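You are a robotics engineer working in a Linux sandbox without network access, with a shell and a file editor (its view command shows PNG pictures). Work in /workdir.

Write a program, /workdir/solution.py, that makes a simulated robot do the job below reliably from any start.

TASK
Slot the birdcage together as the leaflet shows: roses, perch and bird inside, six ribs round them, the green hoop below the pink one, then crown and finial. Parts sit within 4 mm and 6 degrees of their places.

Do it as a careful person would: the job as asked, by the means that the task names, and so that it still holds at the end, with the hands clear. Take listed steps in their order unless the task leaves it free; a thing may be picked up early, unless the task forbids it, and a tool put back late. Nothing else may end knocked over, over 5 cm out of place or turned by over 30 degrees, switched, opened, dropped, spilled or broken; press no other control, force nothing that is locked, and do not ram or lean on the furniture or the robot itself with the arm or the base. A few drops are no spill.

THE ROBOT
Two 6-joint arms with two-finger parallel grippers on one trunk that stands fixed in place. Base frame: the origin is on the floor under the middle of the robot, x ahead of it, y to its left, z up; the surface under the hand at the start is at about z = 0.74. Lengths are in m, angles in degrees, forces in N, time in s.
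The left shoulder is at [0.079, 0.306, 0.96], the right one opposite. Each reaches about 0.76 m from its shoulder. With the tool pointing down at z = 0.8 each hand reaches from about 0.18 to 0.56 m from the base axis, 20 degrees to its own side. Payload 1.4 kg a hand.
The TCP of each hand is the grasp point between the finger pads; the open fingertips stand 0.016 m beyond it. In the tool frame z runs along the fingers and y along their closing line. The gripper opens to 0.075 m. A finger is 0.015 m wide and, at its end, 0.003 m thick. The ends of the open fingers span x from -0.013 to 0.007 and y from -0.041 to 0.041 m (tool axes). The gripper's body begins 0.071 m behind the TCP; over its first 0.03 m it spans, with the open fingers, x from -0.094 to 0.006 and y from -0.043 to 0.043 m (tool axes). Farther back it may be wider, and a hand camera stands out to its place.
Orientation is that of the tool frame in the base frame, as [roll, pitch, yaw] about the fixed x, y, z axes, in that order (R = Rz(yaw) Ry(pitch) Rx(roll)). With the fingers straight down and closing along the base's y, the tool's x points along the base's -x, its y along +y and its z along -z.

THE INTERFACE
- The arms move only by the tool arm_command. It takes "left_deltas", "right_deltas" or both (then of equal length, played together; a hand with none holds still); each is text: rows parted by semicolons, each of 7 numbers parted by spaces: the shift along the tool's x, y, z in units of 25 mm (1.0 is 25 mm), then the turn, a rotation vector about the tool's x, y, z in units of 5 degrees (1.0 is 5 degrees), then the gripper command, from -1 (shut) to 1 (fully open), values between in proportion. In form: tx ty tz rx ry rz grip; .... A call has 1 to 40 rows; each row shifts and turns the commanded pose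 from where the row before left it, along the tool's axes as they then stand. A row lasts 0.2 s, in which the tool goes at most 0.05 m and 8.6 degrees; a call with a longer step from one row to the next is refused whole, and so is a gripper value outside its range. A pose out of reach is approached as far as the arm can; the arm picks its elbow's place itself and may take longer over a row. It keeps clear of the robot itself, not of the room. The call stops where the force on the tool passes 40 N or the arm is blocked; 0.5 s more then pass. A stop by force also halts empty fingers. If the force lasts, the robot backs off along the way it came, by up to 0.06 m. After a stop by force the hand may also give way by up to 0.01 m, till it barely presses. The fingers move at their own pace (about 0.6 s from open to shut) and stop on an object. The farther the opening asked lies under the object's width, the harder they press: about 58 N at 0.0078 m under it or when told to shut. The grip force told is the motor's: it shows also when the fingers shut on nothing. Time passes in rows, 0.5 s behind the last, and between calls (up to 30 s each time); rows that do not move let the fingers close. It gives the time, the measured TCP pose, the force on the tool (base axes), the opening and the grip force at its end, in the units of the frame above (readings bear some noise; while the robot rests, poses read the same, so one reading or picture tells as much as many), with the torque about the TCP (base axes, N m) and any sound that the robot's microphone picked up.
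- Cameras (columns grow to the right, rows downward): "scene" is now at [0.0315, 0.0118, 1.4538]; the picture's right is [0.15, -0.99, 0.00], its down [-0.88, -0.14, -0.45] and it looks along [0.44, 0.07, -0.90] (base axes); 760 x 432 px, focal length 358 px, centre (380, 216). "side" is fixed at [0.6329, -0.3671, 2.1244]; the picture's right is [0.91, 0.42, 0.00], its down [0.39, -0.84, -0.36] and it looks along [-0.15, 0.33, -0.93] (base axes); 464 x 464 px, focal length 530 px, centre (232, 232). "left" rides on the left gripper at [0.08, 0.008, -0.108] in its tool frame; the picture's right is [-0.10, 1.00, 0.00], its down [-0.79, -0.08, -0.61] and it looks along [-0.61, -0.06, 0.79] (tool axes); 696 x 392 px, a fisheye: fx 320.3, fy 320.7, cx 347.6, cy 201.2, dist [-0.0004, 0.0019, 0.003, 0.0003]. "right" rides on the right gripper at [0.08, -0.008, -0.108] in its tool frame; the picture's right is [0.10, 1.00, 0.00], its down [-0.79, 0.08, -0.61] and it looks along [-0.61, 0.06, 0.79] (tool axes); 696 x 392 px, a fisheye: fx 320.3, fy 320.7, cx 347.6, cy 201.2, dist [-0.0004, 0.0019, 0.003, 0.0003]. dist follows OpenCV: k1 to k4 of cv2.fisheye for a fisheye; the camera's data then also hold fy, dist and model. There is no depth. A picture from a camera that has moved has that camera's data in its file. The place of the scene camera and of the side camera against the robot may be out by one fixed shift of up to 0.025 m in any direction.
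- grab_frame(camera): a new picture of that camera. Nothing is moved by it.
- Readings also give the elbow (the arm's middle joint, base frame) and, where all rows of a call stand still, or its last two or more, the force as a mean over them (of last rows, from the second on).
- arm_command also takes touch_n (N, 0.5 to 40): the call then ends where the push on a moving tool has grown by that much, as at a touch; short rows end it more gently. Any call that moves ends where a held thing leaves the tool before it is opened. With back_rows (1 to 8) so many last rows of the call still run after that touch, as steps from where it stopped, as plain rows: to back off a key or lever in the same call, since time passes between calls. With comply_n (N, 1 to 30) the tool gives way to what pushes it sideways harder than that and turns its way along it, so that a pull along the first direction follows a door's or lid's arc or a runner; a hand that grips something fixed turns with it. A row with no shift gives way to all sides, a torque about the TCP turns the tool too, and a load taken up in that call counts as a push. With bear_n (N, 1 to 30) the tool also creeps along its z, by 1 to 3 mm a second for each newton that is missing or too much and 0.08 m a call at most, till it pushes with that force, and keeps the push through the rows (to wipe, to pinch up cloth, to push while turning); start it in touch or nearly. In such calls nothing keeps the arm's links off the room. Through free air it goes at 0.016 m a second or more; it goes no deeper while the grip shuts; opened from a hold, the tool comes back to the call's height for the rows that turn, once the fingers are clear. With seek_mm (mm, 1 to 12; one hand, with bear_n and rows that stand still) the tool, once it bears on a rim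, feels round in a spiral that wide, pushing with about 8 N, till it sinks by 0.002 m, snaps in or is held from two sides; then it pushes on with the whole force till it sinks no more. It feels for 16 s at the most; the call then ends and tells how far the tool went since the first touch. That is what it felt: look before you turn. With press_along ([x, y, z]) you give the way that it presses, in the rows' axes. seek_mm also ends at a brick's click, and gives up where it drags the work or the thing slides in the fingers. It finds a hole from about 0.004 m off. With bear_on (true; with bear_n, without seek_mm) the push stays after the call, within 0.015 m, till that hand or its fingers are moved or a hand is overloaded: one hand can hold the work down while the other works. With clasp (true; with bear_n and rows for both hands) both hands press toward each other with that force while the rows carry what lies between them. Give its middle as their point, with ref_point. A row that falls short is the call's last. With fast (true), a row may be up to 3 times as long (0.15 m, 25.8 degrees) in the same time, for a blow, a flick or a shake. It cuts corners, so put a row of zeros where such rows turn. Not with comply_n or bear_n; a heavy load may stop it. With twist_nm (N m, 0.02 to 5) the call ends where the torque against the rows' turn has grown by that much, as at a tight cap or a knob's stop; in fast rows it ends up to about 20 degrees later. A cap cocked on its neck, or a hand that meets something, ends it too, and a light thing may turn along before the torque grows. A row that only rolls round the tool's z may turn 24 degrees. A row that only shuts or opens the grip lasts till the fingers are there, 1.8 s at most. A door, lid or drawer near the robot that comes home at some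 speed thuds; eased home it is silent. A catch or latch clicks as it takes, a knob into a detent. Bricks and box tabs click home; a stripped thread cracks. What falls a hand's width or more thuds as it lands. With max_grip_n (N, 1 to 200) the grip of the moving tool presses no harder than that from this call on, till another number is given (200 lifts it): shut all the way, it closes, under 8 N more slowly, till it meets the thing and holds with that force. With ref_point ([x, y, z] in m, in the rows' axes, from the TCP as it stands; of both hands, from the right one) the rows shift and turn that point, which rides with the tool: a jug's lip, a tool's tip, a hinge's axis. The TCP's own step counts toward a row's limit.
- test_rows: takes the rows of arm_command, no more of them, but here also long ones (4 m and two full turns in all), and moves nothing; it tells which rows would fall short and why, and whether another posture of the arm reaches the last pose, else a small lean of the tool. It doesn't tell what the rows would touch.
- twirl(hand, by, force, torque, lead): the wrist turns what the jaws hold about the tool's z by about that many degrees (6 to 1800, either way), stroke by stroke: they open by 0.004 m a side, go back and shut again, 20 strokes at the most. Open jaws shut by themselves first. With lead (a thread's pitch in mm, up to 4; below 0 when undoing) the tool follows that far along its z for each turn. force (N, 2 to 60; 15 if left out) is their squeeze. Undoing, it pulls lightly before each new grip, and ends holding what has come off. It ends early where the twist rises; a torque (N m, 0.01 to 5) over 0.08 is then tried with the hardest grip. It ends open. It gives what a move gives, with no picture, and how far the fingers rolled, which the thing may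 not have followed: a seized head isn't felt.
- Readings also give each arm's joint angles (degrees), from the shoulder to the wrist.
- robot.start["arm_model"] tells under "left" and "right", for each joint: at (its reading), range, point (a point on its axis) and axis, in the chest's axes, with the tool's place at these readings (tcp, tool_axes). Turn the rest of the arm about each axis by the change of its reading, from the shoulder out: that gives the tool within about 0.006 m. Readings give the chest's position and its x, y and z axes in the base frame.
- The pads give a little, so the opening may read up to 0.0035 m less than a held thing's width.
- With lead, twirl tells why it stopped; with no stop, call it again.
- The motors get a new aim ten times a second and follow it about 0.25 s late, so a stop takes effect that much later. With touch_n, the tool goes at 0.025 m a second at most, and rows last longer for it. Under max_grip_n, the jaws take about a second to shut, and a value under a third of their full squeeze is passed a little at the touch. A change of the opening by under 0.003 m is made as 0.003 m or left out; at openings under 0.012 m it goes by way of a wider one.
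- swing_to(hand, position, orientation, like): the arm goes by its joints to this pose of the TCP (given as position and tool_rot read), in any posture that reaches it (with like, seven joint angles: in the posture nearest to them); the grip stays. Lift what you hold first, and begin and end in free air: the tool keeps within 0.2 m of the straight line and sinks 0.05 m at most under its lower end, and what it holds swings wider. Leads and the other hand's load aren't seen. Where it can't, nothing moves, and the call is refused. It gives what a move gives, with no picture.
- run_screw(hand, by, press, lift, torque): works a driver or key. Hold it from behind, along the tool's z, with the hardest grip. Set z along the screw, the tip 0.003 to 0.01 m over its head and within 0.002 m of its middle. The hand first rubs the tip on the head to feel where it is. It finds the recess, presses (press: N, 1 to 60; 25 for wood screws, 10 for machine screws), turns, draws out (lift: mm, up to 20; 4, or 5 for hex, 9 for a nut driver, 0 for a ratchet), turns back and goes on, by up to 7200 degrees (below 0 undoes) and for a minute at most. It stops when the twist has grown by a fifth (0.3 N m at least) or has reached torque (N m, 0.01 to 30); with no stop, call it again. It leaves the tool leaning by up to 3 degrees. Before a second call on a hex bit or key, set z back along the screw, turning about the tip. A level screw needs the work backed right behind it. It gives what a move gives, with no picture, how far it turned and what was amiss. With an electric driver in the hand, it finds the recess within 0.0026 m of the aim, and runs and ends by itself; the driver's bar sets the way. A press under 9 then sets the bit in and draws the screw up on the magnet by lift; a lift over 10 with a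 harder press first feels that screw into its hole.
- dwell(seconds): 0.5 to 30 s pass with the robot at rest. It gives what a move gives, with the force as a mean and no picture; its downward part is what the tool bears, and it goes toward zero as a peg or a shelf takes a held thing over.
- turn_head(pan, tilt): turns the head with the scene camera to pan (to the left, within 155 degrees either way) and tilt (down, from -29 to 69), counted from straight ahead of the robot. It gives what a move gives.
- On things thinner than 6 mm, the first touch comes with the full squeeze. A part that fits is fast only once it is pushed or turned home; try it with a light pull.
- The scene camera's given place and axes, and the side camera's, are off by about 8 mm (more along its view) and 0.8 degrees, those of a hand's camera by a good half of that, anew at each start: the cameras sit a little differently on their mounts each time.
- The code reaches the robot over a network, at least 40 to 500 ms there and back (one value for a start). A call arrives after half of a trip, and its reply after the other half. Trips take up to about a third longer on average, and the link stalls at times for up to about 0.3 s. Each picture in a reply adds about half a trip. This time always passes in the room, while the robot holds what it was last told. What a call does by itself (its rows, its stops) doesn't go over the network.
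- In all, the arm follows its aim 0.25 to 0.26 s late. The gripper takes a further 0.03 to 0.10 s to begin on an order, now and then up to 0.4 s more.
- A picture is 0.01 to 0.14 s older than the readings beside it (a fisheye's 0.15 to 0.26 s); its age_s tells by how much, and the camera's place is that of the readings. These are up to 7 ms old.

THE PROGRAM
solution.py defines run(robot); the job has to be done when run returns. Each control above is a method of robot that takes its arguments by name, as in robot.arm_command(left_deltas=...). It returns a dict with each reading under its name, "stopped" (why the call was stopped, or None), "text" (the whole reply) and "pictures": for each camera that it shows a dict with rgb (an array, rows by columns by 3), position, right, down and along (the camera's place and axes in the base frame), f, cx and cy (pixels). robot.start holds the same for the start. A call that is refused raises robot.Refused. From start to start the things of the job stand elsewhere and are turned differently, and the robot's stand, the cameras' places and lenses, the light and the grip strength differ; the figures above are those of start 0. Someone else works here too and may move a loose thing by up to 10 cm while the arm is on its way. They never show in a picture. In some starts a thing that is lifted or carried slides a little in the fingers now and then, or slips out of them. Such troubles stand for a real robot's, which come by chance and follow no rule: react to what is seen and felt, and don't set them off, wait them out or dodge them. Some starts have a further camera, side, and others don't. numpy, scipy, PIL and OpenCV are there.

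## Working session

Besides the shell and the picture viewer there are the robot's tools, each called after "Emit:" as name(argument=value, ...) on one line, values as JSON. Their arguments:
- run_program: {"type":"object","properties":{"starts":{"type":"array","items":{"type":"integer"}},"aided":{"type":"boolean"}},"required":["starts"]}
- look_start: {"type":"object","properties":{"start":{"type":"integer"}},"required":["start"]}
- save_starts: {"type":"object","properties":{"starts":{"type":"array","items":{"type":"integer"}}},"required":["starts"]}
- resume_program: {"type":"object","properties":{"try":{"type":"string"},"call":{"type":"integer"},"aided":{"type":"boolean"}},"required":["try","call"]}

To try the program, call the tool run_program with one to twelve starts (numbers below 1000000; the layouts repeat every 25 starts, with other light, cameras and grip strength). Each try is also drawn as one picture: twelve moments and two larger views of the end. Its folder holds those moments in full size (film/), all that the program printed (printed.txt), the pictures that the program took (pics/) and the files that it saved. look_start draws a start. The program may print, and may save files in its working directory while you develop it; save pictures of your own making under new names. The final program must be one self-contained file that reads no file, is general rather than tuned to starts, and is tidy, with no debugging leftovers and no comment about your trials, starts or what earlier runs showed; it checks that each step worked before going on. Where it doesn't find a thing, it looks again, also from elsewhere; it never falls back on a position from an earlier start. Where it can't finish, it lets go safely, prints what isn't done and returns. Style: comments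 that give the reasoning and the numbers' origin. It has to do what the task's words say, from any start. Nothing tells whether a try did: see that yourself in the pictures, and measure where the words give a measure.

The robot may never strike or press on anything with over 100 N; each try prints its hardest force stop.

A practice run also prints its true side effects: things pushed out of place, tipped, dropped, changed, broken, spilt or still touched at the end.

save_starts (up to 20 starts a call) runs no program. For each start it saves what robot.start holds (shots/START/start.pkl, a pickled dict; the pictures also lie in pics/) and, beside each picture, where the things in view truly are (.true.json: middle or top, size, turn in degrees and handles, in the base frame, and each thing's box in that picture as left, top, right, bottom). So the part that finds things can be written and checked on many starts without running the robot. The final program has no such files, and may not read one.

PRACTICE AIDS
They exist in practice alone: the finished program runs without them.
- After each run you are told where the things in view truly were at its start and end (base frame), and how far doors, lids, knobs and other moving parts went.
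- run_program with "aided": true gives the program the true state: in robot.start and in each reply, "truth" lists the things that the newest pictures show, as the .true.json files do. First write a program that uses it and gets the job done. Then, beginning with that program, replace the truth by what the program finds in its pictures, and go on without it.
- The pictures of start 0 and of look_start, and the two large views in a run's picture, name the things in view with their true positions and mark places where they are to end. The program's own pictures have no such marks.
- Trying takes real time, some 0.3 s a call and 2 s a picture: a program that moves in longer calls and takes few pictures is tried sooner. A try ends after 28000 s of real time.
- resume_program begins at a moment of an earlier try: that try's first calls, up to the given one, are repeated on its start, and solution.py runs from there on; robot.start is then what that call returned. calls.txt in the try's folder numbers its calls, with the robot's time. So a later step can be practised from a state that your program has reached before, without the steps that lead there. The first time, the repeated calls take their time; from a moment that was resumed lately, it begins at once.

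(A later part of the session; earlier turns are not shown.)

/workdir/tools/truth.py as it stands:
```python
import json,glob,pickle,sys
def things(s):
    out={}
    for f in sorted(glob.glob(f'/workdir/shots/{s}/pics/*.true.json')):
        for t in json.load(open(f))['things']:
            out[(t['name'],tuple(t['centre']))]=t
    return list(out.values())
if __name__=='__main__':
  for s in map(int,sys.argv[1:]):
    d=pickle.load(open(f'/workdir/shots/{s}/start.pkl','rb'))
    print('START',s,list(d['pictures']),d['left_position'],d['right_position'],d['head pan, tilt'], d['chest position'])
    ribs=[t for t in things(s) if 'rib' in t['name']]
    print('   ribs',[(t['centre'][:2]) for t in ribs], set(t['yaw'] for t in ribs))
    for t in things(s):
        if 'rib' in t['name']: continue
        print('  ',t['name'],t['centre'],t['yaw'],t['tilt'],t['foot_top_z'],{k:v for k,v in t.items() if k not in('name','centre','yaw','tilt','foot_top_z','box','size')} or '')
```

```bash
cd /workdir; python3 tools/truth.py 13 14 15 16 17 18 19 20 21 22 23 24 | grep -v hoop
```

```text
START 13 ['scene', 'right', 'left', 'side'] [0.2841, 0.4302, 0.974] [0.339, -0.2023, 0.9743] [-8.2, 62.6] [0.0001, -0.0, 0.96]
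   ribs [[0.487, 0.245], [0.487, 0.199], [0.487, 0.153], [0.487, 0.107], [0.487, 0.061], [0.487, 0.015]] {180.0}
   small pink rose [0.423, 0.005, 0.762] -2.0 0 [0.746, 0.779] 
   small pink rose [0.347, 0.186, 0.762] 98.0 0 [0.746, 0.779] 
   small pink rose [0.295, 0.182, 0.762] -130.0 0 [0.746, 0.779] 
   gilt perch [0.262, -0.048, 0.751] 87.0 83 [0.738, 0.764] 
   blue wooden bird [0.316, 0.133, 0.757] 132.0 105 [0.74, 0.774] 
   gilt crown [0.284, -0.401, 0.756] -31.0 0 [0.746, 0.767] 
   white finial [0.287, -0.115, 0.766] -4.0 0 [0.746, 0.786] 
   teal craft board [0.45, -0.13, 0.753] -90.0 0 [0.74, 0.766] 
START 14 ['scene', 'right', 'left', 'side'] [0.3066, 0.1327, 0.9744] [0.297, -0.1522, 0.9741] [1.6, 64.0] [0.0, -0.0, 0.96]
   ribs [[0.436, 0.245], [0.436, 0.199], [0.436, 0.153], [0.436, 0.107], [0.436, 0.061], [0.436, 0.015]] {-180.0}
   small pink rose [0.262, 0.174, 0.762] 155.0 0 [0.746, 0.779] 
   small pink rose [0.374, 0.045, 0.762] -170.0 0 [0.746, 0.779] 
   small pink rose [0.227, -0.072, 0.762] -89.0 0 [0.746, 0.779] 
   gilt perch [0.21, -0.003, 0.751] 79.0 83 [0.739, 0.764] 
   blue wooden bird [0.238, -0.196, 0.756] -10.0 88 [0.738, 0.774] 
   gilt crown [0.217, -0.343, 0.756] 159.0 12 [0.738, 0.774] 
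   white finial [0.297, -0.287, 0.766] 29.0 0 [0.746, 0.786] 
   teal craft board [0.4, -0.13, 0.753] -90.0 0 [0.74, 0.766] 
START 15 ['scene', 'right', 'left', 'side'] [0.2881, 0.421, 0.9734] [0.3338, -0.2114, 0.9745] [-14.6, 60.5] [0.0001, -0.0001, 0.9601]
   ribs [[0.537, 0.295], [0.537, 0.249], [0.537, 0.203], [0.537, 0.157], [0.537, 0.111], [0.537, 0.065]] {180.0}
   small pink rose [0.31, -0.222, 0.756] 158.0 0 [0.74, 0.773] 
   small pink rose [0.338, 0.02, 0.762] 163.0 0 [0.746, 0.779] 
   small pink rose [0.353, 0.158, 0.762] -123.0 0 [0.746, 0.779] 
   gilt perch [0.331, -0.152, 0.755] 155.0 91 [0.745, 0.764] 
   blue wooden bird [0.299, -0.041, 0.751] 17.0 91 [0.733, 0.769] 
   gilt crown [0.322, -0.312, 0.756] 58.0 0 [0.746, 0.767] 
   white finial [0.405, -0.37, 0.766] 113.0 0 [0.746, 0.786] 
   teal craft board [0.5, -0.08, 0.753] -90.0 0 [0.74, 0.766] 
START 16 ['scene', 'right', 'left', 'side'] [0.2403, 0.4791, 1.0285] [0.2657, -0.0646, 0.9745] [-12.7, 68.8] [-0.0, 0.0001, 0.96]
   ribs [[0.437, 0.345], [0.437, 0.299], [0.437, 0.253], [0.437, 0.207], [0.437, 0.161], [0.437, 0.115]] {180.0}
   small pink rose [0.211, -0.063, 0.756] -56.0 0 [0.74, 0.773] 
   small pink rose [0.225, 0.118, 0.762] -90.0 0 [0.746, 0.779] 
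   small pink rose [0.232, -0.124, 0.762] -156.0 0 [0.746, 0.779] 
   gilt perch [0.269, 0.268, 0.755] -8.0 91 [0.745, 0.765] 
   blue wooden bird [0.192, -0.23, 0.751] -17.0 105 [0.734, 0.768] 
   gilt crown [0.236, -0.28, 0.756] -137.0 0 [0.746, 0.767] 
   white finial [0.254, -0.2, 0.754] 12.0 90 [0.744, 0.764] 
   teal craft board [0.4, -0.03, 0.753] -90.0 0 [0.74, 0.766] 
START 17 ['scene', 'right', 'left', 'side'] [0.239, 0.4855, 0.9977] [0.3179, -0.1027, 0.9746] [-12.7, 55.7] [0.0, 0.0001, 0.96]
   ribs [[0.486, 0.345], [0.486, 0.299], [0.486, 0.253], [0.486, 0.207], [0.486, 0.161], [0.486, 0.115]] {-180.0}
   small pink rose [0.28, 0.134, 0.762] -135.0 0 [0.746, 0.779] 
   small pink rose [0.307, 0.214, 0.762] -35.0 0 [0.746, 0.779] 
   small pink rose [0.272, -0.011, 0.762] 123.0 0 [0.746, 0.779] 
   gilt perch [0.37, 0.117, 0.755] 87.0 91 [0.741, 0.768] 
   blue wooden bird [0.429, 0.144, 0.757] 91.0 105 [0.74, 0.774] 
   gilt crown [0.301, -0.215, 0.756] 2.0 0 [0.746, 0.767] 
   white finial [0.303, -0.296, 0.766] -85.0 0 [0.746, 0.786] 
   teal craft board [0.45, -0.03, 0.753] -90.0 0 [0.74, 0.766] 
START 18 ['scene', 'right', 'left', 'side'] [0.2418, 0.4821, 0.974] [0.2666, -0.061, 0.9743] [0.6, 53.2] [0.0001, -0.0002, 0.9601]
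   ribs [[0.486, 0.345], [0.486, 0.299], [0.486, 0.253], [0.486, 0.207], [0.486, 0.161], [0.486, 0.115]] {-180.0}
   small pink rose [0.318, 0.238, 0.762] -180.0 0 [0.746, 0.779] 
   small pink rose [0.333, 0.187, 0.762] 119.0 0 [0.746, 0.779] 
   small pink rose [0.264, -0.185, 0.756] 9.0 0 [0.74, 0.773] 
   gilt perch [0.292, 0.004, 0.755] 6.0 91 [0.742, 0.767] 
   blue wooden bird [0.341, -0.306, 0.757] 5.0 105 [0.74, 0.774] 
   gilt crown [0.265, -0.282, 0.756] -82.0 12 [0.739, 0.772] 
   white finial [0.271, 0.074, 0.766] 40.0 0 [0.746, 0.786] 
   teal craft board [0.45, -0.03, 0.753] -90.0 0 [0.74, 0.766] 
START 19 ['scene', 'right', 'left', 'side'] [0.2451, 0.4798, 0.9746] [0.32, -0.0972, 0.9746] [-3.8, 58.8] [-0.0, -0.0001, 0.96]
   ribs [[0.536, 0.395], [0.536, 0.349], [0.536, 0.303], [0.536, 0.257], [0.536, 0.211], [0.536, 0.165]] {-180.0}
   small pink rose [0.325, 0.101, 0.762] 119.0 0 [0.746, 0.779] 
   small pink rose [0.324, 0.053, 0.762] 9.0 0 [0.746, 0.779] 
   small pink rose [0.322, 0.178, 0.762] -63.0 0 [0.746, 0.779] 
   gilt perch [0.304, -0.083, 0.751] 106.0 83 [0.738, 0.764] 
   blue wooden bird [0.353, -0.226, 0.757] 59.0 105 [0.74, 0.774] 
   gilt crown [0.374, -0.287, 0.756] 140.0 0 [0.746, 0.767] 
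   white finial [0.327, -0.021, 0.766] 90.0 0 [0.746, 0.786] 
   teal craft board [0.5, 0.02, 0.753] -90.0 0 [0.74, 0.766] 
START 20 ['scene', 'right', 'left', 'side'] [0.31, 0.1241, 0.9746] [0.3191, -0.1015, 0.9744] [-8.5, 64.5] [-0.0001, 0.0001, 0.9603]
   ribs [[0.436, 0.295], [0.436, 0.249], [0.436, 0.203], [0.436, 0.157], [0.436, 0.111], [0.436, 0.065]] {-180.0}
   small pink rose [0.214, -0.015, 0.756] -57.0 0 [0.74, 0.773] 
   small pink rose [0.203, 0.058, 0.756] 92.0 0 [0.74, 0.773] 
   small pink rose [0.212, -0.171, 0.756] -3.0 0 [0.74, 0.773] 
   gilt perch [0.23, 0.192, 0.755] -7.0 91 [0.745, 0.764] 
   blue wooden bird [0.27, -0.14, 0.771] -70.0 0 [0.75, 0.792] 
   gilt crown [0.232, -0.273, 0.756] 28.0 0 [0.746, 0.767] 
   white finial [0.213, -0.349, 0.76] 142.0 0 [0.74, 0.78] 
   birdcage floor [0.435, -0.08, 0.758] -90.0 0 [0.746, 0.771] 
START 21 ['scene', 'right', 'left', 'side'] [0.2214, 0.4988, 1.0123] [0.2671, -0.0616, 0.974] [1.2, 63.0] [-0.0002, -0.0, 0.96]
   ribs [[0.436, 0.345], [0.436, 0.299], [0.436, 0.253], [0.436, 0.207], [0.436, 0.161], [0.436, 0.115]] {-180.0}
   small pink rose [0.288, 0.306, 0.762] -160.0 0 [0.746, 0.779] 
   small pink rose [0.265, 0.208, 0.762] 71.0 0 [0.746, 0.779] 
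   small pink rose [0.326, 0.101, 0.762] -65.0 0 [0.746, 0.779] 
   gilt perch [0.242, 0.138, 0.754] -180.0 91 [0.743, 0.766] 
   blue wooden bird [0.204, -0.107, 0.749] 3.0 75 [0.728, 0.771] 
   gilt crown [0.287, -0.265, 0.756] 78.0 0 [0.746, 0.767] 
   white finial [0.289, -0.35, 0.766] 156.0 0 [0.746, 0.786] 
   teal craft board [0.4, -0.03, 0.753] -90.0 0 [0.74, 0.766] 
START 22 ['scene', 'right', 'left', 'side'] [0.2959, 0.4034, 0.9708] [0.3094, -0.2453, 0.9744] [-25.2, 63.4] [0.0001, -0.0001, 0.9602]
   ribs [[0.436, 0.245], [0.436, 0.199], [0.436, 0.153], [0.436, 0.107], [0.436, 0.061], [0.436, 0.015]] {-180.0}
   small pink rose [0.212, 0.01, 0.756] 9.0 0 [0.74, 0.773] 
   small pink rose [0.325, 0.066, 0.762] -129.0 0 [0.746, 0.779] 
   small pink rose [0.238, 0.168, 0.762] -32.0 0 [0.746, 0.779] 
   gilt perch [0.312, -0.267, 0.754] -171.0 91 [0.743, 0.766] 
   blue wooden bird [0.24, -0.275, 0.756] 146.0 76 [0.734, 0.779] 
   gilt crown [0.302, -0.45, 0.756] -160.0 0 [0.746, 0.767] 
   white finial [0.311, -0.311, 0.766] -79.0 0 [0.746, 0.786] 
   birdcage floor [0.435, -0.13, 0.758] -90.0 0 [0.746, 0.771] 
START 23 ['scene', 'right', 'left', 'side'] [0.3101, 0.2898, 0.974] [0.2738, -0.017, 0.9742] [-0.7, 64.7] [0.0002, -0.0002, 0.96]
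   ribs [[0.436, 0.395], [0.436, 0.349], [0.436, 0.303], [0.436, 0.257], [0.436, 0.211], [0.436, 0.165]] {-180.0}
   small pink rose [0.294, 0.287, 0.762] -32.0 0 [0.746, 0.779] 
   small pink rose [0.201, -0.001, 0.756] -5.0 0 [0.74, 0.773] 
   small pink rose [0.271, 0.022, 0.765] 119.0 0 [0.749, 0.782] 
   gilt perch [0.321, 0.217, 0.755] -118.0 91 [0.742, 0.767] 
   blue wooden bird [0.202, -0.198, 0.75] -27.0 76 [0.728, 0.773] 
   gilt crown [0.274, -0.251, 0.756] 63.0 0 [0.746, 0.767] 
   white finial [0.227, 0.174, 0.766] 72.0 0 [0.746, 0.786] 
   teal craft board [0.4, 0.02, 0.753] -90.0 0 [0.74, 0.766] 
START 24 ['scene', 'right', 'left', 'side'] [0.2803, 0.4352, 1.0105] [0.3421, -0.1971, 0.9743] [-5.1, 58.7] [-0.0001, -0.0, 0.9598]
   ribs [[0.537, 0.295], [0.537, 0.249], [0.537, 0.203], [0.537, 0.157], [0.537, 0.111], [0.537, 0.065]] {180.0}
   small pink rose [0.346, 0.018, 0.762] 25.0 0 [0.746, 0.779] 
   small pink rose [0.458, 0.078, 0.762] -115.0 0 [0.746, 0.779] 
   small pink rose [0.33, -0.076, 0.762] -3.0 0 [0.746, 0.779] 
   gilt perch [0.306, -0.213, 0.751] 54.0 83 [0.736, 0.766] 
   blue wooden bird [0.312, -0.123, 0.751] -114.0 103 [0.734, 0.768] 
   gilt crown [0.384, -0.307, 0.756] -95.0 0 [0.746, 0.767] 
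   white finial [0.343, -0.369, 0.766] 162.0 0 [0.746, 0.786] 
   teal craft board [0.5, -0.08, 0.753] -90.0 0 [0.74, 0.766] 
```

```bash
cd /workdir; cat > tools/up.py <<'E'
import sys,cv2
# up.py in out x0 y0 x1 y1 scale
im=cv2.imread(sys.argv[1]); x0,y0,x1,y1=map(int,sys.argv[3:7]); s=float(sys.argv[7])
cv2.imwrite(sys.argv[2],cv2.resize(im[y0:y1,x0:x1],None,fx=s,fy=s,interpolation=cv2.INTER_CUBIC))
E
mkdir -p v; python3 tools/up.py shots/1/pics/000_scene.png v/a.png 120 0 580 350 3
```

```text
(no output)
```

View /workdir/v/a.png

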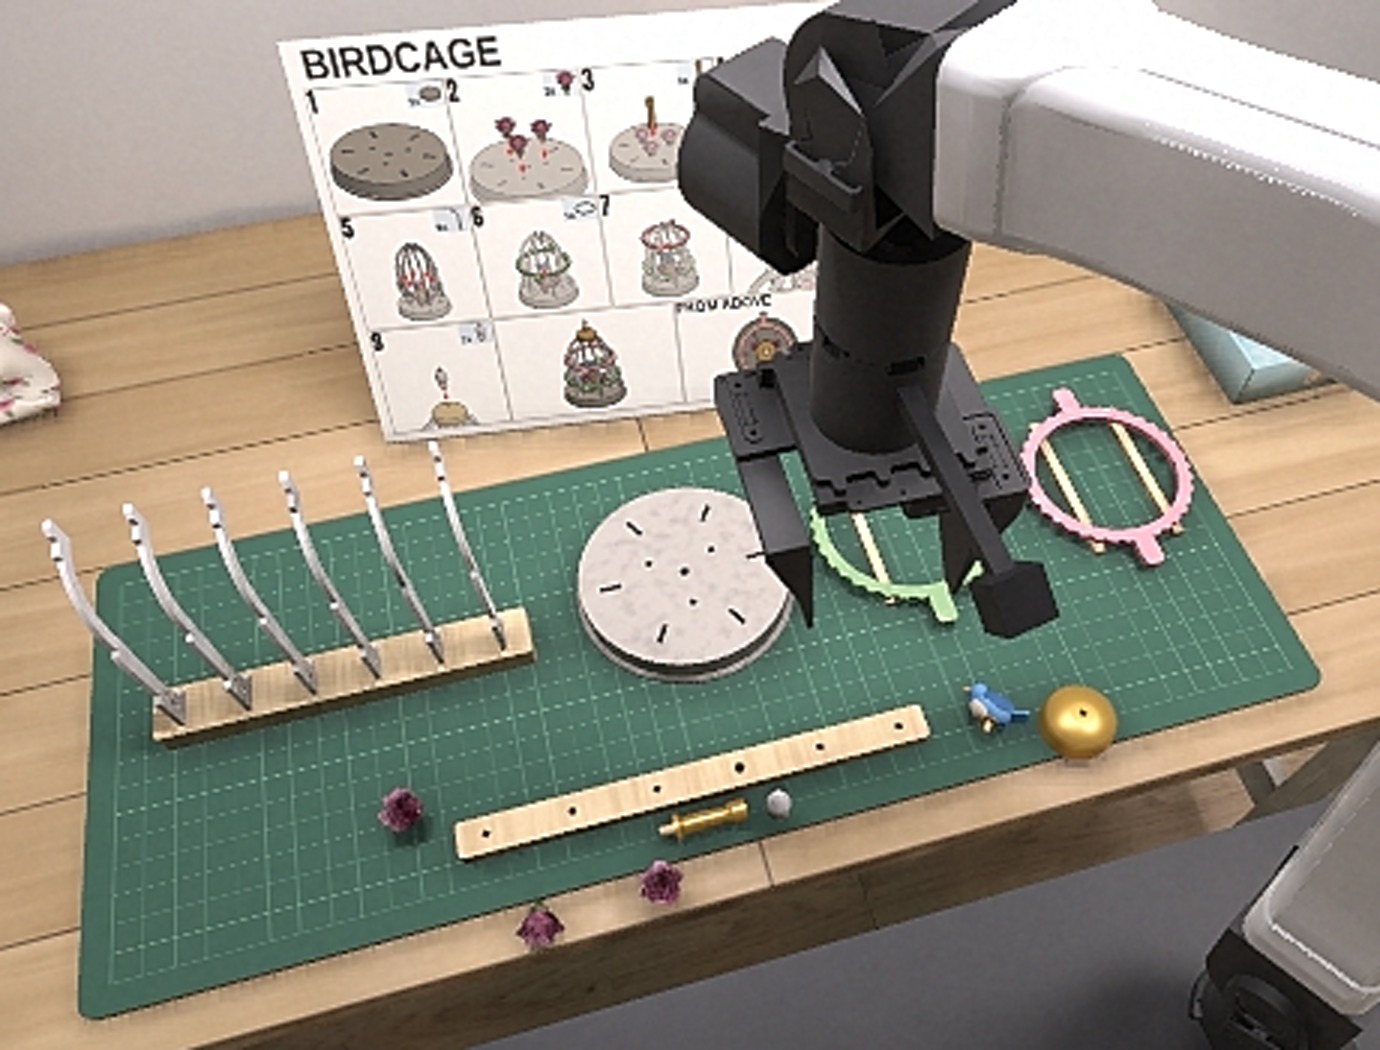

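```bash
cd /workdir
cat > xl.py <<'E'
import numpy as np, time, pickle
from scipy.spatial.transform import Rotation as Rot
def rpy(v): return Rot.from_euler('xyz',v,degrees=True).as_matrix()
def rv(v): return Rot.from_rotvec(v).as_matrix()
def logR(R): return Rot.from_matrix(R).as_rotvec()
DOWN=np.diag([-1.,1,-1])
def tool(yaw=0,tilt=0,roll=0):
    # tilt>0: fingers point outward (along heading yaw)
    return rpy([0,0,yaw])@rpy([0,-tilt,0])@DOWN@rpy([0,0,roll])
class X:
    def __init__(s,robot):
        s.r=robot; s.last=robot.start; s.log=[robot.start]
        s.cmd={h:s.pose(h) for h in('left','right')}; s.grip={'left':1,'right':1}
    def pose(s,h): return np.array(s.last[h+'_position']),rpy(s.last[h+'_tool_rot'])
    def rows(s,p0,R0,p1,R1,g,v=0.03,w=7,n=None):
        a=logR(R0.T@R1)
        if n is None: n=int(max(1,np.ceil(np.linalg.norm(p1-p0)/v),np.ceil(np.degrees(np.linalg.norm(a))/w)))
        out=[];R=R0
        for i in range(n):
            d=R.T@(p1-p0)/n/0.025
            out.append(list(d)+list(np.degrees(a)/n/5)+[g]); R=R@rv(a/n)
        return out
    def send(s,h,rows,**k):
        t=time.time()
        r=s.r.arm_command(**{h+'_deltas':'; '.join(' '.join('%.4f'%x for x in q) for q in rows)},**k)
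        s.last=r; s.log.append(r); s.dt=time.time()-t
        return r
    def go(s,h,p,R,g=None,v=0.03,frm='cmd',**k):
        if g is not None: s.grip[h]=g
        p=np.array(p,float)
        p0,R0=s.cmd[h] if frm=='cmd' else s.pose(h)
        r=s.send(h,s.rows(p0,R0,p,R,s.grip[h],v),**k); s.cmd[h]=(p,R)
        q,Q=s.pose(h)
        print(h,'go',p.round(4),'err mm',((q-p)*1000).round(1),'deg',np.degrees(logR(Q@R.T)).round(1),'F',r[h+'_wrist_force'],r['stopped'],list(r['pictures']),'%.1fs'%s.dt,r['clock'])
        return r
E
cat > solution.py <<'E'
import sys,os,time
print(os.getcwd(), __file__, os.listdir('.'))
sys.path.insert(0,'/workdir')
from xl import *
def run(robot):
    x=X(robot)
    print([a for a in dir(robot) if not a.startswith('_')])
    print(robot.start.get('truth'))
    r=x.go('right',[0.28,-0.30,1.0],tool(0,0))
    print(r['text']); print(r.keys())
    for i in range(2):
        r=x.send('right',[[0,0,0,0,0,0,1]]); print(r['right_position'],r['right_tool_rot'],x.dt,list(r['pictures']))
    for i in range(4):
        r=x.send('right',[[0,0.04,0,0,0,0,1]]); print(r['right_position'],r['right_tool_rot'],x.dt)
    for i in range(4):
        r=x.send('right',[[0,0,-0.04,0,0,0,1]]); print(r['right_position'],r['right_tool_rot'],x.dt)
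    t=time.time(); r=robot.turn_head(pan=0,tilt=35); print(time.time()-t,list(r['pictures']))
    t=time.time(); r=robot.grab_frame(camera='scene'); print(time.time()-t,list(r['pictures']), r.keys(), r['text'])
    t=time.time(); r=robot.dwell(seconds=0.5); print(time.time()-t,list(r['pictures']))
    r=x.go('right',[0.50,-0.13,0.98],tool(20,25))
    r=x.go('right',[0.58,-0.05,0.98],tool(20,30))
    print(robot.test_rows(right_deltas='0 0 8 0 0 0 1')['text'])
E
```

```text
(no output)
```

Emit:
run_program(starts=[1], aided=true)

```text
start 1: the program ran to its end; ended at 18 s after 17 calls; force stops 0; side effects: none; picture: runs/004_start1/film.png
truly, at the start (base frame, m): small pink rose middle [0.348, 0.15, 0.762], turned 143.0 degrees; small pink rose middle [0.25, -0.008, 0.756], turned -30.0 degrees; small pink rose middle [0.255, 0.076, 0.749], turned -118.0 degrees; gilt perch middle [0.29, -0.045, 0.755], turned 0.0 degrees; blue wooden bird middle [0.313, -0.271, 0.757], turned 52.0 degrees; white cage rib middle [0.487, 0.295, 0.839], turned 180.0 degrees; white cage rib middle [0.487, 0.249, 0.839], turned 180.0 degrees; white cage rib middle [0.487, 0.203, 0.839], turned 180.0 degrees; white cage rib middle [0.487, 0.157, 0.839], turned 180.0 degrees; white cage rib middle [0.487, 0.111, 0.839], turned 180.0 degrees; white cage rib middle [0.487, 0.065, 0.839], turned 180.0 degrees; green hoop middle [0.495, -0.267, 0.757], turned -90.0 degrees; pink hoop middle [0.495, -0.446, 0.757], turned -90.0 degrees; gilt crown middle [0.29, -0.33, 0.756], turned -160.0 degrees; white finial middle [0.282, -0.098, 0.766], turned -122.0 degrees; teal craft board middle [0.45, -0.08, 0.753], turned -90.0 degrees
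truly, at the end (base frame, m): small pink rose middle [0.348, 0.15, 0.762], turned 143.0 degrees; small pink rose middle [0.25, -0.008, 0.756], turned -30.0 degrees; small pink rose middle [0.255, 0.076, 0.749], turned -118.0 degrees; gilt perch middle [0.29, -0.045, 0.755], turned 0.0 degrees; blue wooden bird middle [0.313, -0.271, 0.757], turned 52.0 degrees; white cage rib middle [0.487, 0.295, 0.839], turned 180.0 degrees; white cage rib middle [0.487, 0.249, 0.839], turned 180.0 degrees; white cage rib middle [0.487, 0.203, 0.839], turned 180.0 degrees; white cage rib middle [0.487, 0.157, 0.839], turned 180.0 degrees; white cage rib middle [0.487, 0.111, 0.839], turned 180.0 degrees; white cage rib middle [0.487, 0.065, 0.839], turned 180.0 degrees; green hoop middle [0.495, -0.267, 0.757], turned -90.0 degrees; pink hoop middle [0.495, -0.446, 0.757], turned -90.0 degrees; gilt crown middle [0.29, -0.33, 0.756], turned -160.0 degrees; white finial middle [0.282, -0.098, 0.766], turned -122.0 degrees; birdcage floor middle [0.485, -0.08, 0.758], turned -90.0 degrees
736]
left_tool_rot: [179.6, -0.1, 180.0]
left_wrist_force: [-0.6, 1.0, 0.7]
left_ft_torque: [0.0, 0.0, -0.04]
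left_grip_width: 0.0751
left_grip_force: 0.1
left_joint angles: [-32.1, 4.9, 0.0, 100.9, 74.1, 90.4, -32.1]
left_elbow: [0.0959, 0.3227, 1.2229]
right_position: [0.2795, -0.3004, 1.0004]
right_tool_rot: [-179.8, 0.1, 179.9]
right_wrist_force: [0.9, 0.2, 0.6]
right_ft_torque: [-0.03, -0.01, -0.06]
right_grip_width: 0.0751
right_grip_force: 0.1
right_joint angles: [0.0, -1.8, 0.0, 101.7, 80.0, 90.2, 0.0]
right_elbow: [0.0721, -0.2999, 1.2238]
right joints allow a turn about the tool's z of: [120.0, -120.0]
chest position: [0.0002, -0.0, 0.96]
chest axes: [[1.0, 0.0, 0.0], [0.0, 1.0, 0.0], [0.0, 0.0, 1.0]]
head pan, tilt: [-16.1, 60.5]
dict_keys(['stopped', 'text', 'clock', 'left_position', 'left_tool_rot', 'left_wrist_force', 'left_ft_torque', 'left_grip_width', 'left_grip_force', 'left_joint angles', 'left_elbow', 'right_position', 'right_tool_rot', 'right_wrist_force', 'right_ft_torque', 'right_grip_width', 'right_grip_force', 'right_joint angles', 'right_elbow', "right joints allow a turn about the tool's z of", 'chest position', 'chest axes', 'head pan, tilt', 'truth', 'pictures'])
[0.2795, -0.3008, 1.0004] [-179.8, 0.1, 180.0] 1.9461009502410889 []
[0.2794, -0.3008, 1.0004] [-179.8, 0.1, 180.0] 1.3375957012176514 []
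[0.2795, -0.3, 1.0004] [-179.8, 0.1, -179.8] 1.5068409442901611
[0.2797, -0.2992, 1.0004] [-179.8, 0.1, -179.7] 1.9133334159851074
[0.2797, -0.2979, 1.0005] [-179.8, 0.1, -179.7] 2.4548580646514893
[0.2798, -0.2973, 1.0003] [-179.8, 0.1, -179.7] 1.963608741760254
[0.2796, -0.297, 1.0012] [-179.8, 0.1, -179.7] 1.580374002456665
[0.2803, -0.2972, 1.002] [-179.8, 0.1, -179.8] 1.8201017379760742
[0.2802, -0.2968, 1.0027] [-179.8, 0.1, -179.7] 1.6178514957427979
[0.2807, -0.2972, 1.0037] [-179.8, 0.1, -179.8] 1.9931528568267822
3.1406891345977783 []
1.8383233547210693 ['scene'] dict_keys(['stopped', 'text', 'taken', 'truth', 'pictures']) taken
2.667769432067871 []
right go [ 0.5  -0.13  0.98] err mm [-3.   3.4  4.3] deg [ 0.3  0.3 -0.1] F [-3.7, -0.8, -0.6] None [] 5.0s 16.7
right go [ 0.58 -0.05  0.98] err mm [-26.7 -21.4   8.3] deg [-0.2  1.   0.3] F [-0.5, -0.3, 0.8] None [] 2.5s 18.0
right hand would fall short: row 1 (row 1: the arm can't take that pose from this posture; short by 0.14 m and 0.0 degrees; no clear posture reaches the last pose from here; it does with the tool turned by [25.0, -14.0, 10.0] degrees about the base axes)
```

```bash
cd /workdir; ls -R runs/004_start1; head -c 1500 runs/004_start1/printed.txt; echo; cat runs/004_start1/calls.txt
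```

```text
runs/004_start1:
calls.txt
film
film.png
pics
printed.txt
solution.py

runs/004_start1/film:
00_0s.png
01_0s.png
02_5s.png
03_5s.png
04_11s.png
05_11s.png
06_13s.png
07_13s.png
08_18s.png
09_18s.png
10_18s.png
11_18s.png

runs/004_start1/pics:
000_left.json
000_left.png
000_right.json
000_right.png
000_scene.json
000_scene.png
000_side.json
000_side.png
015_scene.json
015_scene.png
/workdir/runs/004_start1 solution.py ['.link', 'solution.py', 'printed.txt']
['Refused', 'start']
[{'name': 'small pink rose', 'centre': [0.348, 0.15, 0.762], 'size': [0.028, 0.028, 0.033], 'yaw': 143.0, 'tilt': 0, 'foot_top_z': [0.746, 0.779]}, {'name': 'small pink rose', 'centre': [0.25, -0.008, 0.756], 'size': [0.028, 0.028, 0.033], 'yaw': -30.0, 'tilt': 0, 'foot_top_z': [0.74, 0.773]}, {'name': 'small pink rose', 'centre': [0.255, 0.076, 0.749], 'size': [0.028, 0.028, 0.033], 'yaw': -118.0, 'tilt': 61, 'foot_top_z': [0.724, 0.775]}, {'name': 'gilt perch', 'centre': [0.29, -0.045, 0.755], 'size': [0.018, 0.018, 0.061], 'yaw': 0.0, 'tilt': 91, 'foot_top_z': [0.742, 0.767]}, {'name': 'blue wooden bird', 'centre': [0.313, -0.271, 0.757], 'size': [0.052, 0.022, 0.042], 'yaw': 52.0, 'tilt': 105, 'foot_top_z': [0.74, 0.774]}, {'name': 'white cage rib', 'centre': [0.487, 0.295, 0.839], 'size': [0.061, 0.004, 0.183], 'yaw': 180.0, 'tilt': 0, 'foot_top_z': [0.748, 0.931]}, {'name': 'white cage rib', 'centre': [0.487, 0.249, 0.839], 'size': [0.061, 0.004, 0.183], 'yaw': 180.0, 'tilt': 0, 'foot_top_z': [0.748, 0.931]}, {'name': 'white cage rib', 'centre': [0.487, 0.203, 0.839], 'size': [0.061, 0.004, 0.183], 'yaw': 180.0, 'tilt': 0, 'foot_top_z': [0.748, 0.931]}, {'name': 'white cage rib', 'centre': [0.487, 0.157, 0.839], 'size': [0.061, 0.004, 0.183], 'yaw': 180.0, 'tilt': 0, 'foot_top_z':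 [0.748, 0.931]}, {'name': 'white cage rib', 'centre': [0.487, 0.111, 0.839], 'size': [0.061, 0
1 1.7 s arm_command
2 2.6 s arm_command
3 3.5 s arm_command
4 4.4 s arm_command
5 5.3 s arm_command
6 6.2 s arm_command
7 7.2 s arm_command
8 8.1 s arm_command
9 9.0 s arm_command
10 9.9 s arm_command
11 10.9 s arm_command
12 12.4 s turn_head
13 12.7 s grab_frame
14 14.0 s dwell
15 16.7 s arm_command
16 18.0 s arm_command
17 18.2 s test_rows
```

View /workdir/runs/004_start1/film.png

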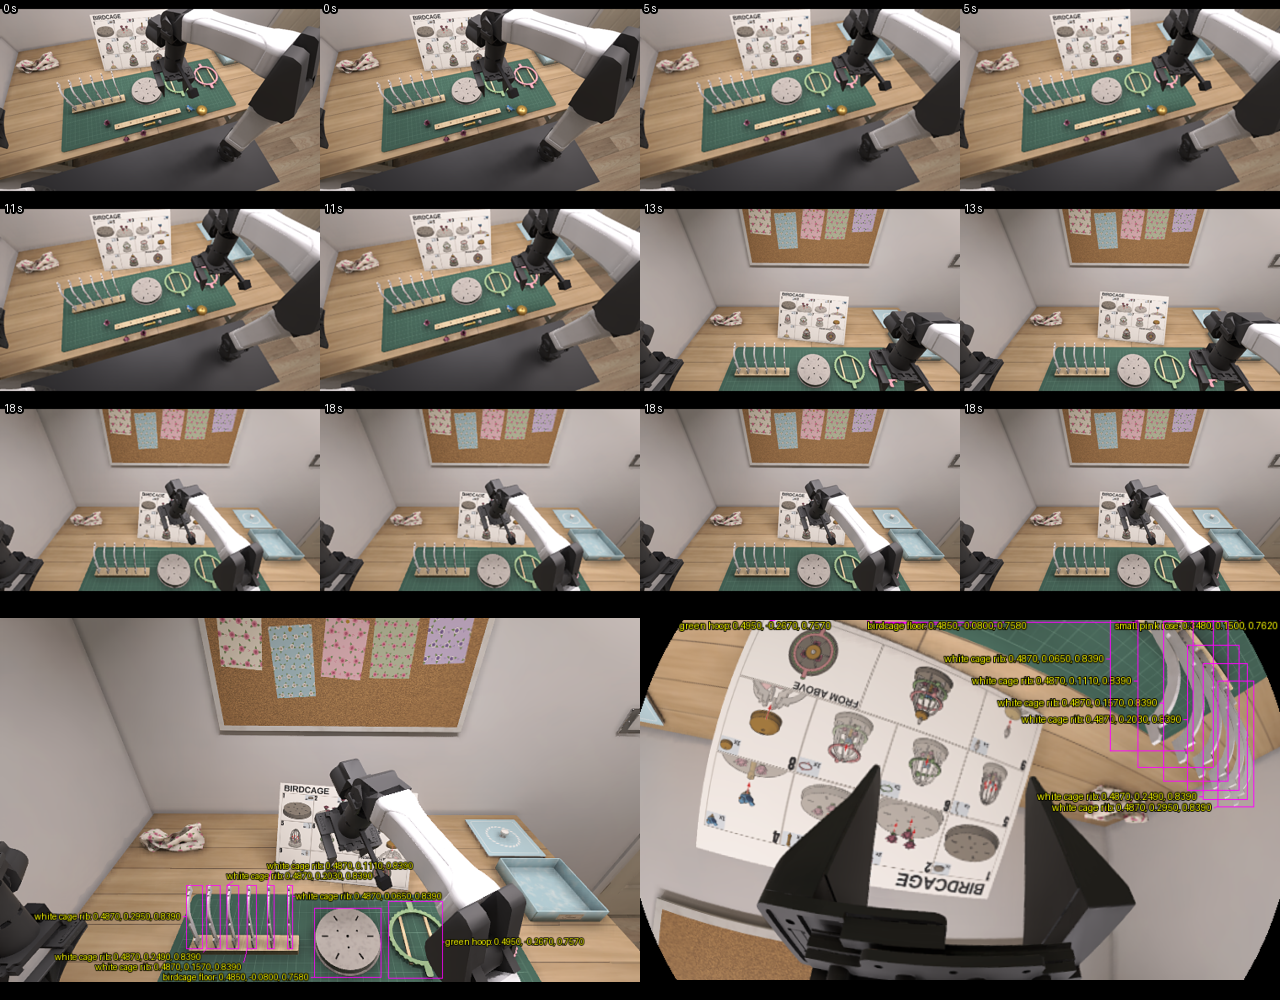

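```bash
cd /workdir; cat > tools/kin0.py <<'E'
import pickle,numpy as np,sys
sys.path.insert(0,'/workdir')
from xl import *
np.set_printoptions(precision=4,suppress=True)
for s in range(0,4):
  d=pickle.load(open(f'shots/{s}/start.pkl','rb'))
  for h in('left','right'):
    m=d['arm_model'][h]; P=np.array(m['point']);A=np.array(m['axis']);at=np.radians(m['at'])
    # go to reference q=[0,0,0,90,0,90,0]
    q=np.radians([0,0,0,90,0,90,0])
    R=np.eye(3);t=np.zeros(3);pts=[];ax=[]
    for i in range(7):
        pts.append(R@P[i]+t);ax.append(R@A[i])
        if i==2: continue
        Ri=rv(A[i]/np.linalg.norm(A[i])*(q[i]-at[i])); t=t+R@(P[i]-Ri@P[i]); R=R@Ri
    print(s,h); 
    if s==0: print(np.c_[np.array(pts),np.array(ax)])
    print(R@m['tcp']+t, (R@np.array(m['tool_axes']).T).ravel())
    p=d['pictures'][h]; Rt=rpy(d[h+'_tool_rot']); 
    print('cam',Rt.T@(p['position']-np.array(d[h+'_position'])),(Rt.T@np.c_[p['right'],p['down'],p['along']]).T.ravel(),p['f'],p['fy'],p['cx'],p['cy'],p['dist'])
  print('scene',d['pictures']['scene']['f'],d['pictures']['scene']['position'],d['pictures']['side']['position'])
E
python3 tools/kin0.py
```

```text
0 left
[[ 0.06    0.3    -0.0409  0.      0.     -1.    ]
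 [ 0.08    0.3     0.     -0.0001  1.      0.    ]
 [ 0.08    0.3     0.      0.      0.      0.    ]
 [ 0.08    0.3     0.264  -0.0001  1.     -0.    ]
 [ 0.325   0.3     0.324  -0.0001  1.     -0.    ]
 [ 0.3989  0.3001  0.3635 -0.0001 -0.      1.    ]
 [ 0.4343  0.3     0.324  -1.     -0.0001 -0.    ]]
[0.5652 0.3    0.28  ] [ 0.     -0.0001  1.      0.      1.      0.0001 -1.      0.      0.    ]
cam [ 0.081   0.0078 -0.1071] [-0.0957  0.9954  0.0025 -0.7876 -0.0743 -0.6117 -0.6086 -0.0605  0.7912] 320.3 320.7 347.6 201.2 [-0.0004  0.0019  0.003   0.0003]
0 right
[[ 0.06   -0.3    -0.0409  0.      0.      1.    ]
 [ 0.08   -0.3     0.     -0.0001  1.      0.    ]
 [ 0.08   -0.3     0.      0.      0.      0.    ]
 [ 0.08   -0.2999  0.264  -0.0001  1.     -0.    ]
 [ 0.325  -0.3     0.324  -0.0001  1.     -0.    ]
 [ 0.399  -0.3     0.3635 -0.0001 -0.     -1.    ]
 [ 0.4343 -0.2999  0.324   1.      0.0001 -0.0001]]
[ 0.5653 -0.2999  0.28  ] [-0.0001 -0.0001  1.      0.0001  1.      0.0001 -1.      0.0002 -0.0001]
cam [ 0.0792 -0.0076 -0.108 ] [ 0.0993  0.9951  0.0023 -0.7871  0.0801 -0.6116 -0.6087  0.0589  0.7911] 320.3 320.7 347.6 201.2 [-0.0004  0.0019  0.003   0.0003]
scene 357.8 [0.0315 0.0118 1.4538] [ 0.6329 -0.3671  2.1244]
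1 left
[0.5654 0.3001 0.28  ] [-0.0001 -0.0001  1.      0.      1.      0.0001 -1.      0.     -0.0001]
cam [ 0.0789  0.0076 -0.107 ] [-0.0981  0.9952  0.001  -0.7877 -0.0771 -0.6112 -0.6082 -0.0607  0.7914] 320.3 320.7 347.6 201.2 [-0.0004  0.0019  0.003   0.0003]
1 right
[ 0.5653 -0.3     0.28  ] [ 0.      0.0001  1.     -0.0001  1.     -0.0001 -1.     -0.0001  0.    ]
cam [ 0.0803 -0.0078 -0.108 ] [ 0.0965  0.9954 -0.0003 -0.7876  0.0761 -0.6114 -0.6085  0.0592  0.7913] 320.3 320.7 347.6 201.2 [-0.0004  0.0019  0.003   0.0003]
scene 342.5 [ 0.0342 -0.0232  1.4581] [0.2325 0.199  1.8689]
2 left
[0.5653 0.3    0.28  ] [ 0.0001 -0.      1.      0.      1.      0.     -1.      0.     -0.    ]
cam [ 0.0801  0.0072 -0.1075] [-0.0966  0.9954  0.0012 -0.7874 -0.0756 -0.6117 -0.6087 -0.06    0.791 ] 320.3 320.7 347.6 201.2 [-0.0004  0.0019  0.003   0.0003]
2 right
[ 0.5653 -0.3     0.2799] [-0.0001  0.      1.      0.      1.     -0.     -1.      0.0001 -0.0001]
cam [ 0.0799 -0.0073 -0.1078] [ 0.0973  0.9952  0.0005 -0.787   0.0773 -0.6121 -0.6092  0.0592  0.7908] 320.3 320.7 347.6 201.2 [-0.0004  0.0019  0.003   0.0003]
scene 287.1 [ 0.0286 -0.0192  1.4528] [ 0.7143 -0.244   2.1212]
3 left
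[0.5653 0.3    0.28  ] [ 0.     -0.      1.     -0.      1.      0.     -1.     -0.     -0.0001]
cam [ 0.0805  0.0077 -0.1074] [-0.0982  0.9952 -0.0013 -0.7868 -0.0783 -0.6122 -0.6093 -0.059   0.7908] 320.3 320.7 347.6 201.2 [-0.0004  0.0019  0.003   0.0003]
3 right
[ 0.5653 -0.3     0.2801] [ 0.     -0.0001  1.     -0.0001  1.      0.0001 -1.     -0.0001  0.    ]
cam [ 0.0794 -0.0076 -0.1078] [ 0.0962  0.9955 -0.0025 -0.7865  0.0745 -0.6131 -0.6101  0.0608  0.79  ] 320.3 320.7 347.6 201.2 [-0.0004  0.0019  0.003   0.0003]
scene 314.2 [0.0414 0.0018 1.4617] [0.091  0.0893 2.2241]
```

```bash
cd /workdir; cat >> xl.py <<'E'

SH={'left':0.3,'right':-0.3}
L1=0.264; L2=np.hypot(.245,.06); A2=np.arctan2(.06,.245)
def ik(h,p,R):
    """returns (q[6] deg: az,q2,q4,q5,psi,roll), margin(deg)"""
    W=np.asarray(p)-0.1663*R[:,2]-0.044*R[:,0]
    az=np.arctan2(W[1]-SH[h],W[0]-0.06); r=np.hypot(W[1]-SH[h],W[0]-0.06)
    Ra=rv([0,0,-az])@R; z=Ra[:,2]
    psi=np.arcsin(np.clip(z[1],-1,1)); phi=np.arctan2(-z[2],z[0])
    a=r-0.02-0.074*np.cos(phi); b=W[2]-0.96+0.074*np.sin(phi)
    d=np.hypot(a,b); c=(L1*L1+L2*L2-d*d)/(2*L1*L2)
    if abs(c)>1: return None,-(d-L1-L2)*1000-10
    el=np.arccos(c); s=np.arctan2(a,b)-np.arcsin(L2*np.sin(el)/d)
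    q4=np.pi-el+A2; q5=phi-s-(q4-np.pi/2)
    M=(rv([0,phi,0])@rv([0,0,psi])@np.array([[0,0,1.],[0,1,0],[-1,0,0]])).T@Ra
    q=np.degrees([az,s,q4,q5,psi,np.arctan2(M[1,0],M[0,0])])
    m=min(88-abs(q[3]),88-abs(q[4]),118-abs(q[5]),175-q[2],q[2]-14,q[1]+88,118-q[1])
    return q,m
CAMP={'left':np.array([.08,.0076,-.1076]),'right':np.array([.08,-.0076,-.1078])}
E
cat > tools/t1.py <<'E'
import sys,pickle; sys.path.insert(0,'/workdir')
from xl import *
np.set_printoptions(precision=1,suppress=True,linewidth=200)
for s in range(3):
  d=pickle.load(open(f'shots/{s}/start.pkl','rb'))
  for h in SH: print(ik(h,d[h+'_position'],rpy(d[h+'_tool_rot'])),d[h+'_joint angles'])
for fx,fy in[(.435,-.08),(.535,-.08),(.535,.02),(.435,.07),(.435,-.13),(.485,-.13)]:
  for h in SH:
    az=np.degrees(np.arctan2(fy-SH[h],fx-.06))
    print(fx,fy,h)
    for z in(.78,.85,.95,1.0):
      print('   z',z,[ (t,round(float(ik(h,[fx,fy,z],tool(az,t))[1]))) for t in(-15,0,15,30,45,60,75,90)])
E
python3 tools/t1.py
```

```text
(array([17.9,  8.1, 97.2, 74.7, -0.2, 18.1]), np.float64(13.342126916895381)) [-17.9, 8.1, 0.0, 97.3, 74.7, 89.8, -18.1]
(array([49. , 27.2, 72. , 80.6, -0.1, 49. ]), np.float64(7.4189316547589925)) [49.0, 27.2, 0.0, 72.0, 80.6, 90.1, 49.0]
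(array([ 32.1,   4.9, 101. ,  74. ,   0.4,  32.1]), np.float64(13.986738692498363)) [-32.1, 4.9, 0.0, 100.9, 74.1, 90.4, -32.1]
(array([27.2,  9.3, 89.4, 81.2,  0.2, 27.1]), np.float64(6.806096078507608)) [27.2, 9.3, 0.0, 89.4, 81.2, 89.8, 27.1]
(array([-27.1,   9. ,  96.2,  74.7,  -0.3, -27. ]), np.float64(13.336426553766614)) [27.1, 9.0, 0.0, 96.1, 74.7, 89.7, 27.0]
(array([43.2, 15.3, 88.4, 76.2, -0.1, 43. ]), np.float64(11.831396929696766)) [43.2, 15.3, 0.0, 88.5, 76.1, 90.2, 43.0]
0.435 -0.08 left
   z 0.78 [(-15, -114), (0, -55), (15, 30), (30, 65), (45, 73), (60, 48), (75, 19), (90, -8)]
   z 0.85 [(-15, -122), (0, -67), (15, 15), (30, 57), (45, 78), (60, 61), (75, 31), (90, 2)]
   z 0.95 [(-15, -147), (0, -97), (15, -40), (30, 35), (45, 66), (60, 70), (75, 52), (90, 22)]
   z 1.0 [(-15, -165), (0, -118), (15, -63), (30, 19), (45, 55), (60, 77), (75, 60), (90, 33)]
0.435 -0.08 right
   z 0.78 [(-15, -15), (0, 31), (15, 58), (30, 63), (45, 46), (60, 33), (75, -1), (90, -31)]
   z 0.85 [(-15, -25), (0, 19), (15, 45), (30, 68), (45, 50), (60, 35), (75, 17), (90, -19)]
   z 0.95 [(-15, -54), (0, -9), (15, 24), (30, 49), (45, 62), (60, 45), (75, 31), (90, 12)]
   z 1.0 [(-15, -75), (0, -31), (15, 11), (30, 37), (45, 62), (60, 53), (75, 37), (90, 25)]
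0.535 -0.08 left
   z 0.78 [(-15, -188), (0, -129), (15, -66), (30, 19), (45, 58), (60, 61), (75, 33), (90, 8)]
   z 0.85 [(-15, -196), (0, -139), (15, -78), (30, -14), (45, 54), (60, 72), (75, 43), (90, 15)]
   z 0.95 [(-15, -218), (0, -167), (15, -108), (30, -46), (45, 38), (60, 68), (75, 60), (90, 31)]
   z 1.0 [(-15, -234), (0, -185), (15, -129), (30, -68), (45, 18), (60, 59), (75, 70), (90, 40)]
0.535 -0.08 right
   z 0.78 [(-15, -103), (0, -45), (15, 38), (30, 69), (45, 71), (60, 47), (75, 17), (90, -10)]
   z 0.85 [(-15, -112), (0, -57), (15, 25), (30, 59), (45, 75), (60, 58), (75, 29), (90, 0)]
   z 0.95 [(-15, -137), (0, -88), (15, -31), (30, 38), (45, 67), (60, 67), (75, 51), (90, 20)]
   z 1.0 [(-15, -155), (0, -109), (15, -54), (30, 24), (45, 56), (60, 74), (75, 57), (90, 32)]
0.535 0.02 left
   z 0.78 [(-15, -131), (0, -72), (15, 5), (30, 57), (45, 70), (60, 51), (75, 22), (90, -4)]
   z 0.85 [(-15, -139), (0, -84), (15, -23), (30, 51), (45, 77), (60, 63), (75, 34), (90, 5)]
   z 0.95 [(-15, -164), (0, -114), (15, -56), (30, 28), (45, 64), (60, 75), (75, 54), (90, 24)]
   z 1.0 [(-15, -181), (0, -134), (15, -79), (30, -18), (45, 53), (60, 79), (75, 64), (90, 34)]
0.535 0.02 right
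   z 0.78 [(-15, -152), (0, -94), (15, -31), (30, 47), (45, 67), (60, 55), (75, 26), (90, 1)]
   z 0.85 [(-15, -160), (0, -105), (15, -43), (30, 39), (45, 69), (60, 66), (75, 37), (90, 9)]
   z 0.95 [(-15, -184), (0, -133), (15, -76), (30, -13), (45, 56), (60, 80), (75, 56), (90, 26)]
   z 1.0 [(-15, -201), (0, -153), (15, -98), (30, -36), (45, 44), (60, 72), (75, 66), (90, 36)]
0.435 0.07 left
   z 0.78 [(-15, -20), (0, 30), (15, 57), (30, 64), (45, 47), (60, 33), (75, 0), (90, -30)]
   z 0.85 [(-15, -30), (0, 18), (15, 44), (30, 69), (45, 51), (60, 36), (75, 17), (90, -17)]
   z 0.95 [(-15, -59), (0, -12), (15, 23), (30, 48), (45, 64), (60, 46), (75, 32), (90, 12)]
   z 1.0 [(-15, -80), (0, -36), (15, 10), (30, 37), (45, 62), (60, 54), (75, 38), (90, 26)]
0.435 0.07 right
   z 0.78 [(-15, -107), (0, -48), (15, 36), (30, 68), (45, 72), (60, 47), (75, 18), (90, -9)]
   z 0.85 [(-15, -115), (0, -60), (15, 24), (30, 58), (45, 76), (60, 59), (75, 30), (90, 0)]
   z 0.95 [(-15, -141), (0, -91), (15, -34), (30, 37), (45, 67), (60, 68), (75, 51), (90, 21)]
   z 1.0 [(-15, -159), (0, -112), (15, -57), (30, 22), (45, 56), (60, 75), (75, 58), (90, 32)]
0.435 -0.13 left
   z 0.78 [(-15, -150), (0, -91), (15, -28), (30, 48), (45, 67), (60, 55), (75, 26), (90, 0)]
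   z 0.85 [(-15, -158), (0, -102), (15, -41), (30, 41), (45, 70), (60, 66), (75, 36), (90, 8)]
   z 0.95 [(-15, -182), (0, -131), (15, -74), (30, -11), (45, 57), (60, 80), (75, 55), (90, 26)]
   z 1.0 [(-15, -199), (0, -151), (15, -96), (30, -35), (45, 45), (60, 73), (75, 66), (90, 36)]
0.435 -0.13 right
   z 0.78 [(-15, 8), (0, 36), (15, 61), (30, 56), (45, 40), (60, 28), (75, -7), (90, -38)]
   z 0.85 [(-15, -6), (0, 24), (15, 48), (30, 61), (45, 44), (60, 29), (75, 13), (90, -25)]
   z 0.95 [(-15, -33), (0, 2), (15, 27), (30, 50), (45, 57), (60, 40), (75, 26), (90, 10)]
   z 1.0 [(-15, -54), (0, -12), (15, 15), (30, 39), (45, 62), (60, 48), (75, 33), (90, 20)]
0.485 -0.13 left
   z 0.78 [(-15, -184), (0, -125), (15, -62), (30, 24), (45, 60), (60, 61), (75, 32), (90, 7)]
   z 0.85 [(-15, -192), (0, -136), (15, -74), (30, -10), (45, 56), (60, 71), (75, 42), (90, 15)]
   z 0.95 [(-15, -215), (0, -163), (15, -105), (30, -42), (45, 40), (60, 69), (75, 59), (90, 30)]
   z 1.0 [(-15, -231), (0, -182), (15, -126), (30, -64), (45, 22), (60, 61), (75, 69), (90, 40)]
0.485 -0.13 right
   z 0.78 [(-15, -38), (0, 25), (15, 54), (30, 69), (45, 52), (60, 36), (75, 4), (90, -25)]
   z 0.85 [(-15, -47), (0, 12), (15, 42), (30, 68), (45, 56), (60, 41), (75, 20), (90, -13)]
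   z 0.95 [(-15, -76), (0, -28), (15, 20), (30, 47), (45, 68), (60, 50), (75, 36), (90, 14)]
   z 1.0 [(-15, -96), (0, -51), (15, 5), (30, 35), (45, 61), (60, 58), (75, 42), (90, 29)]
```

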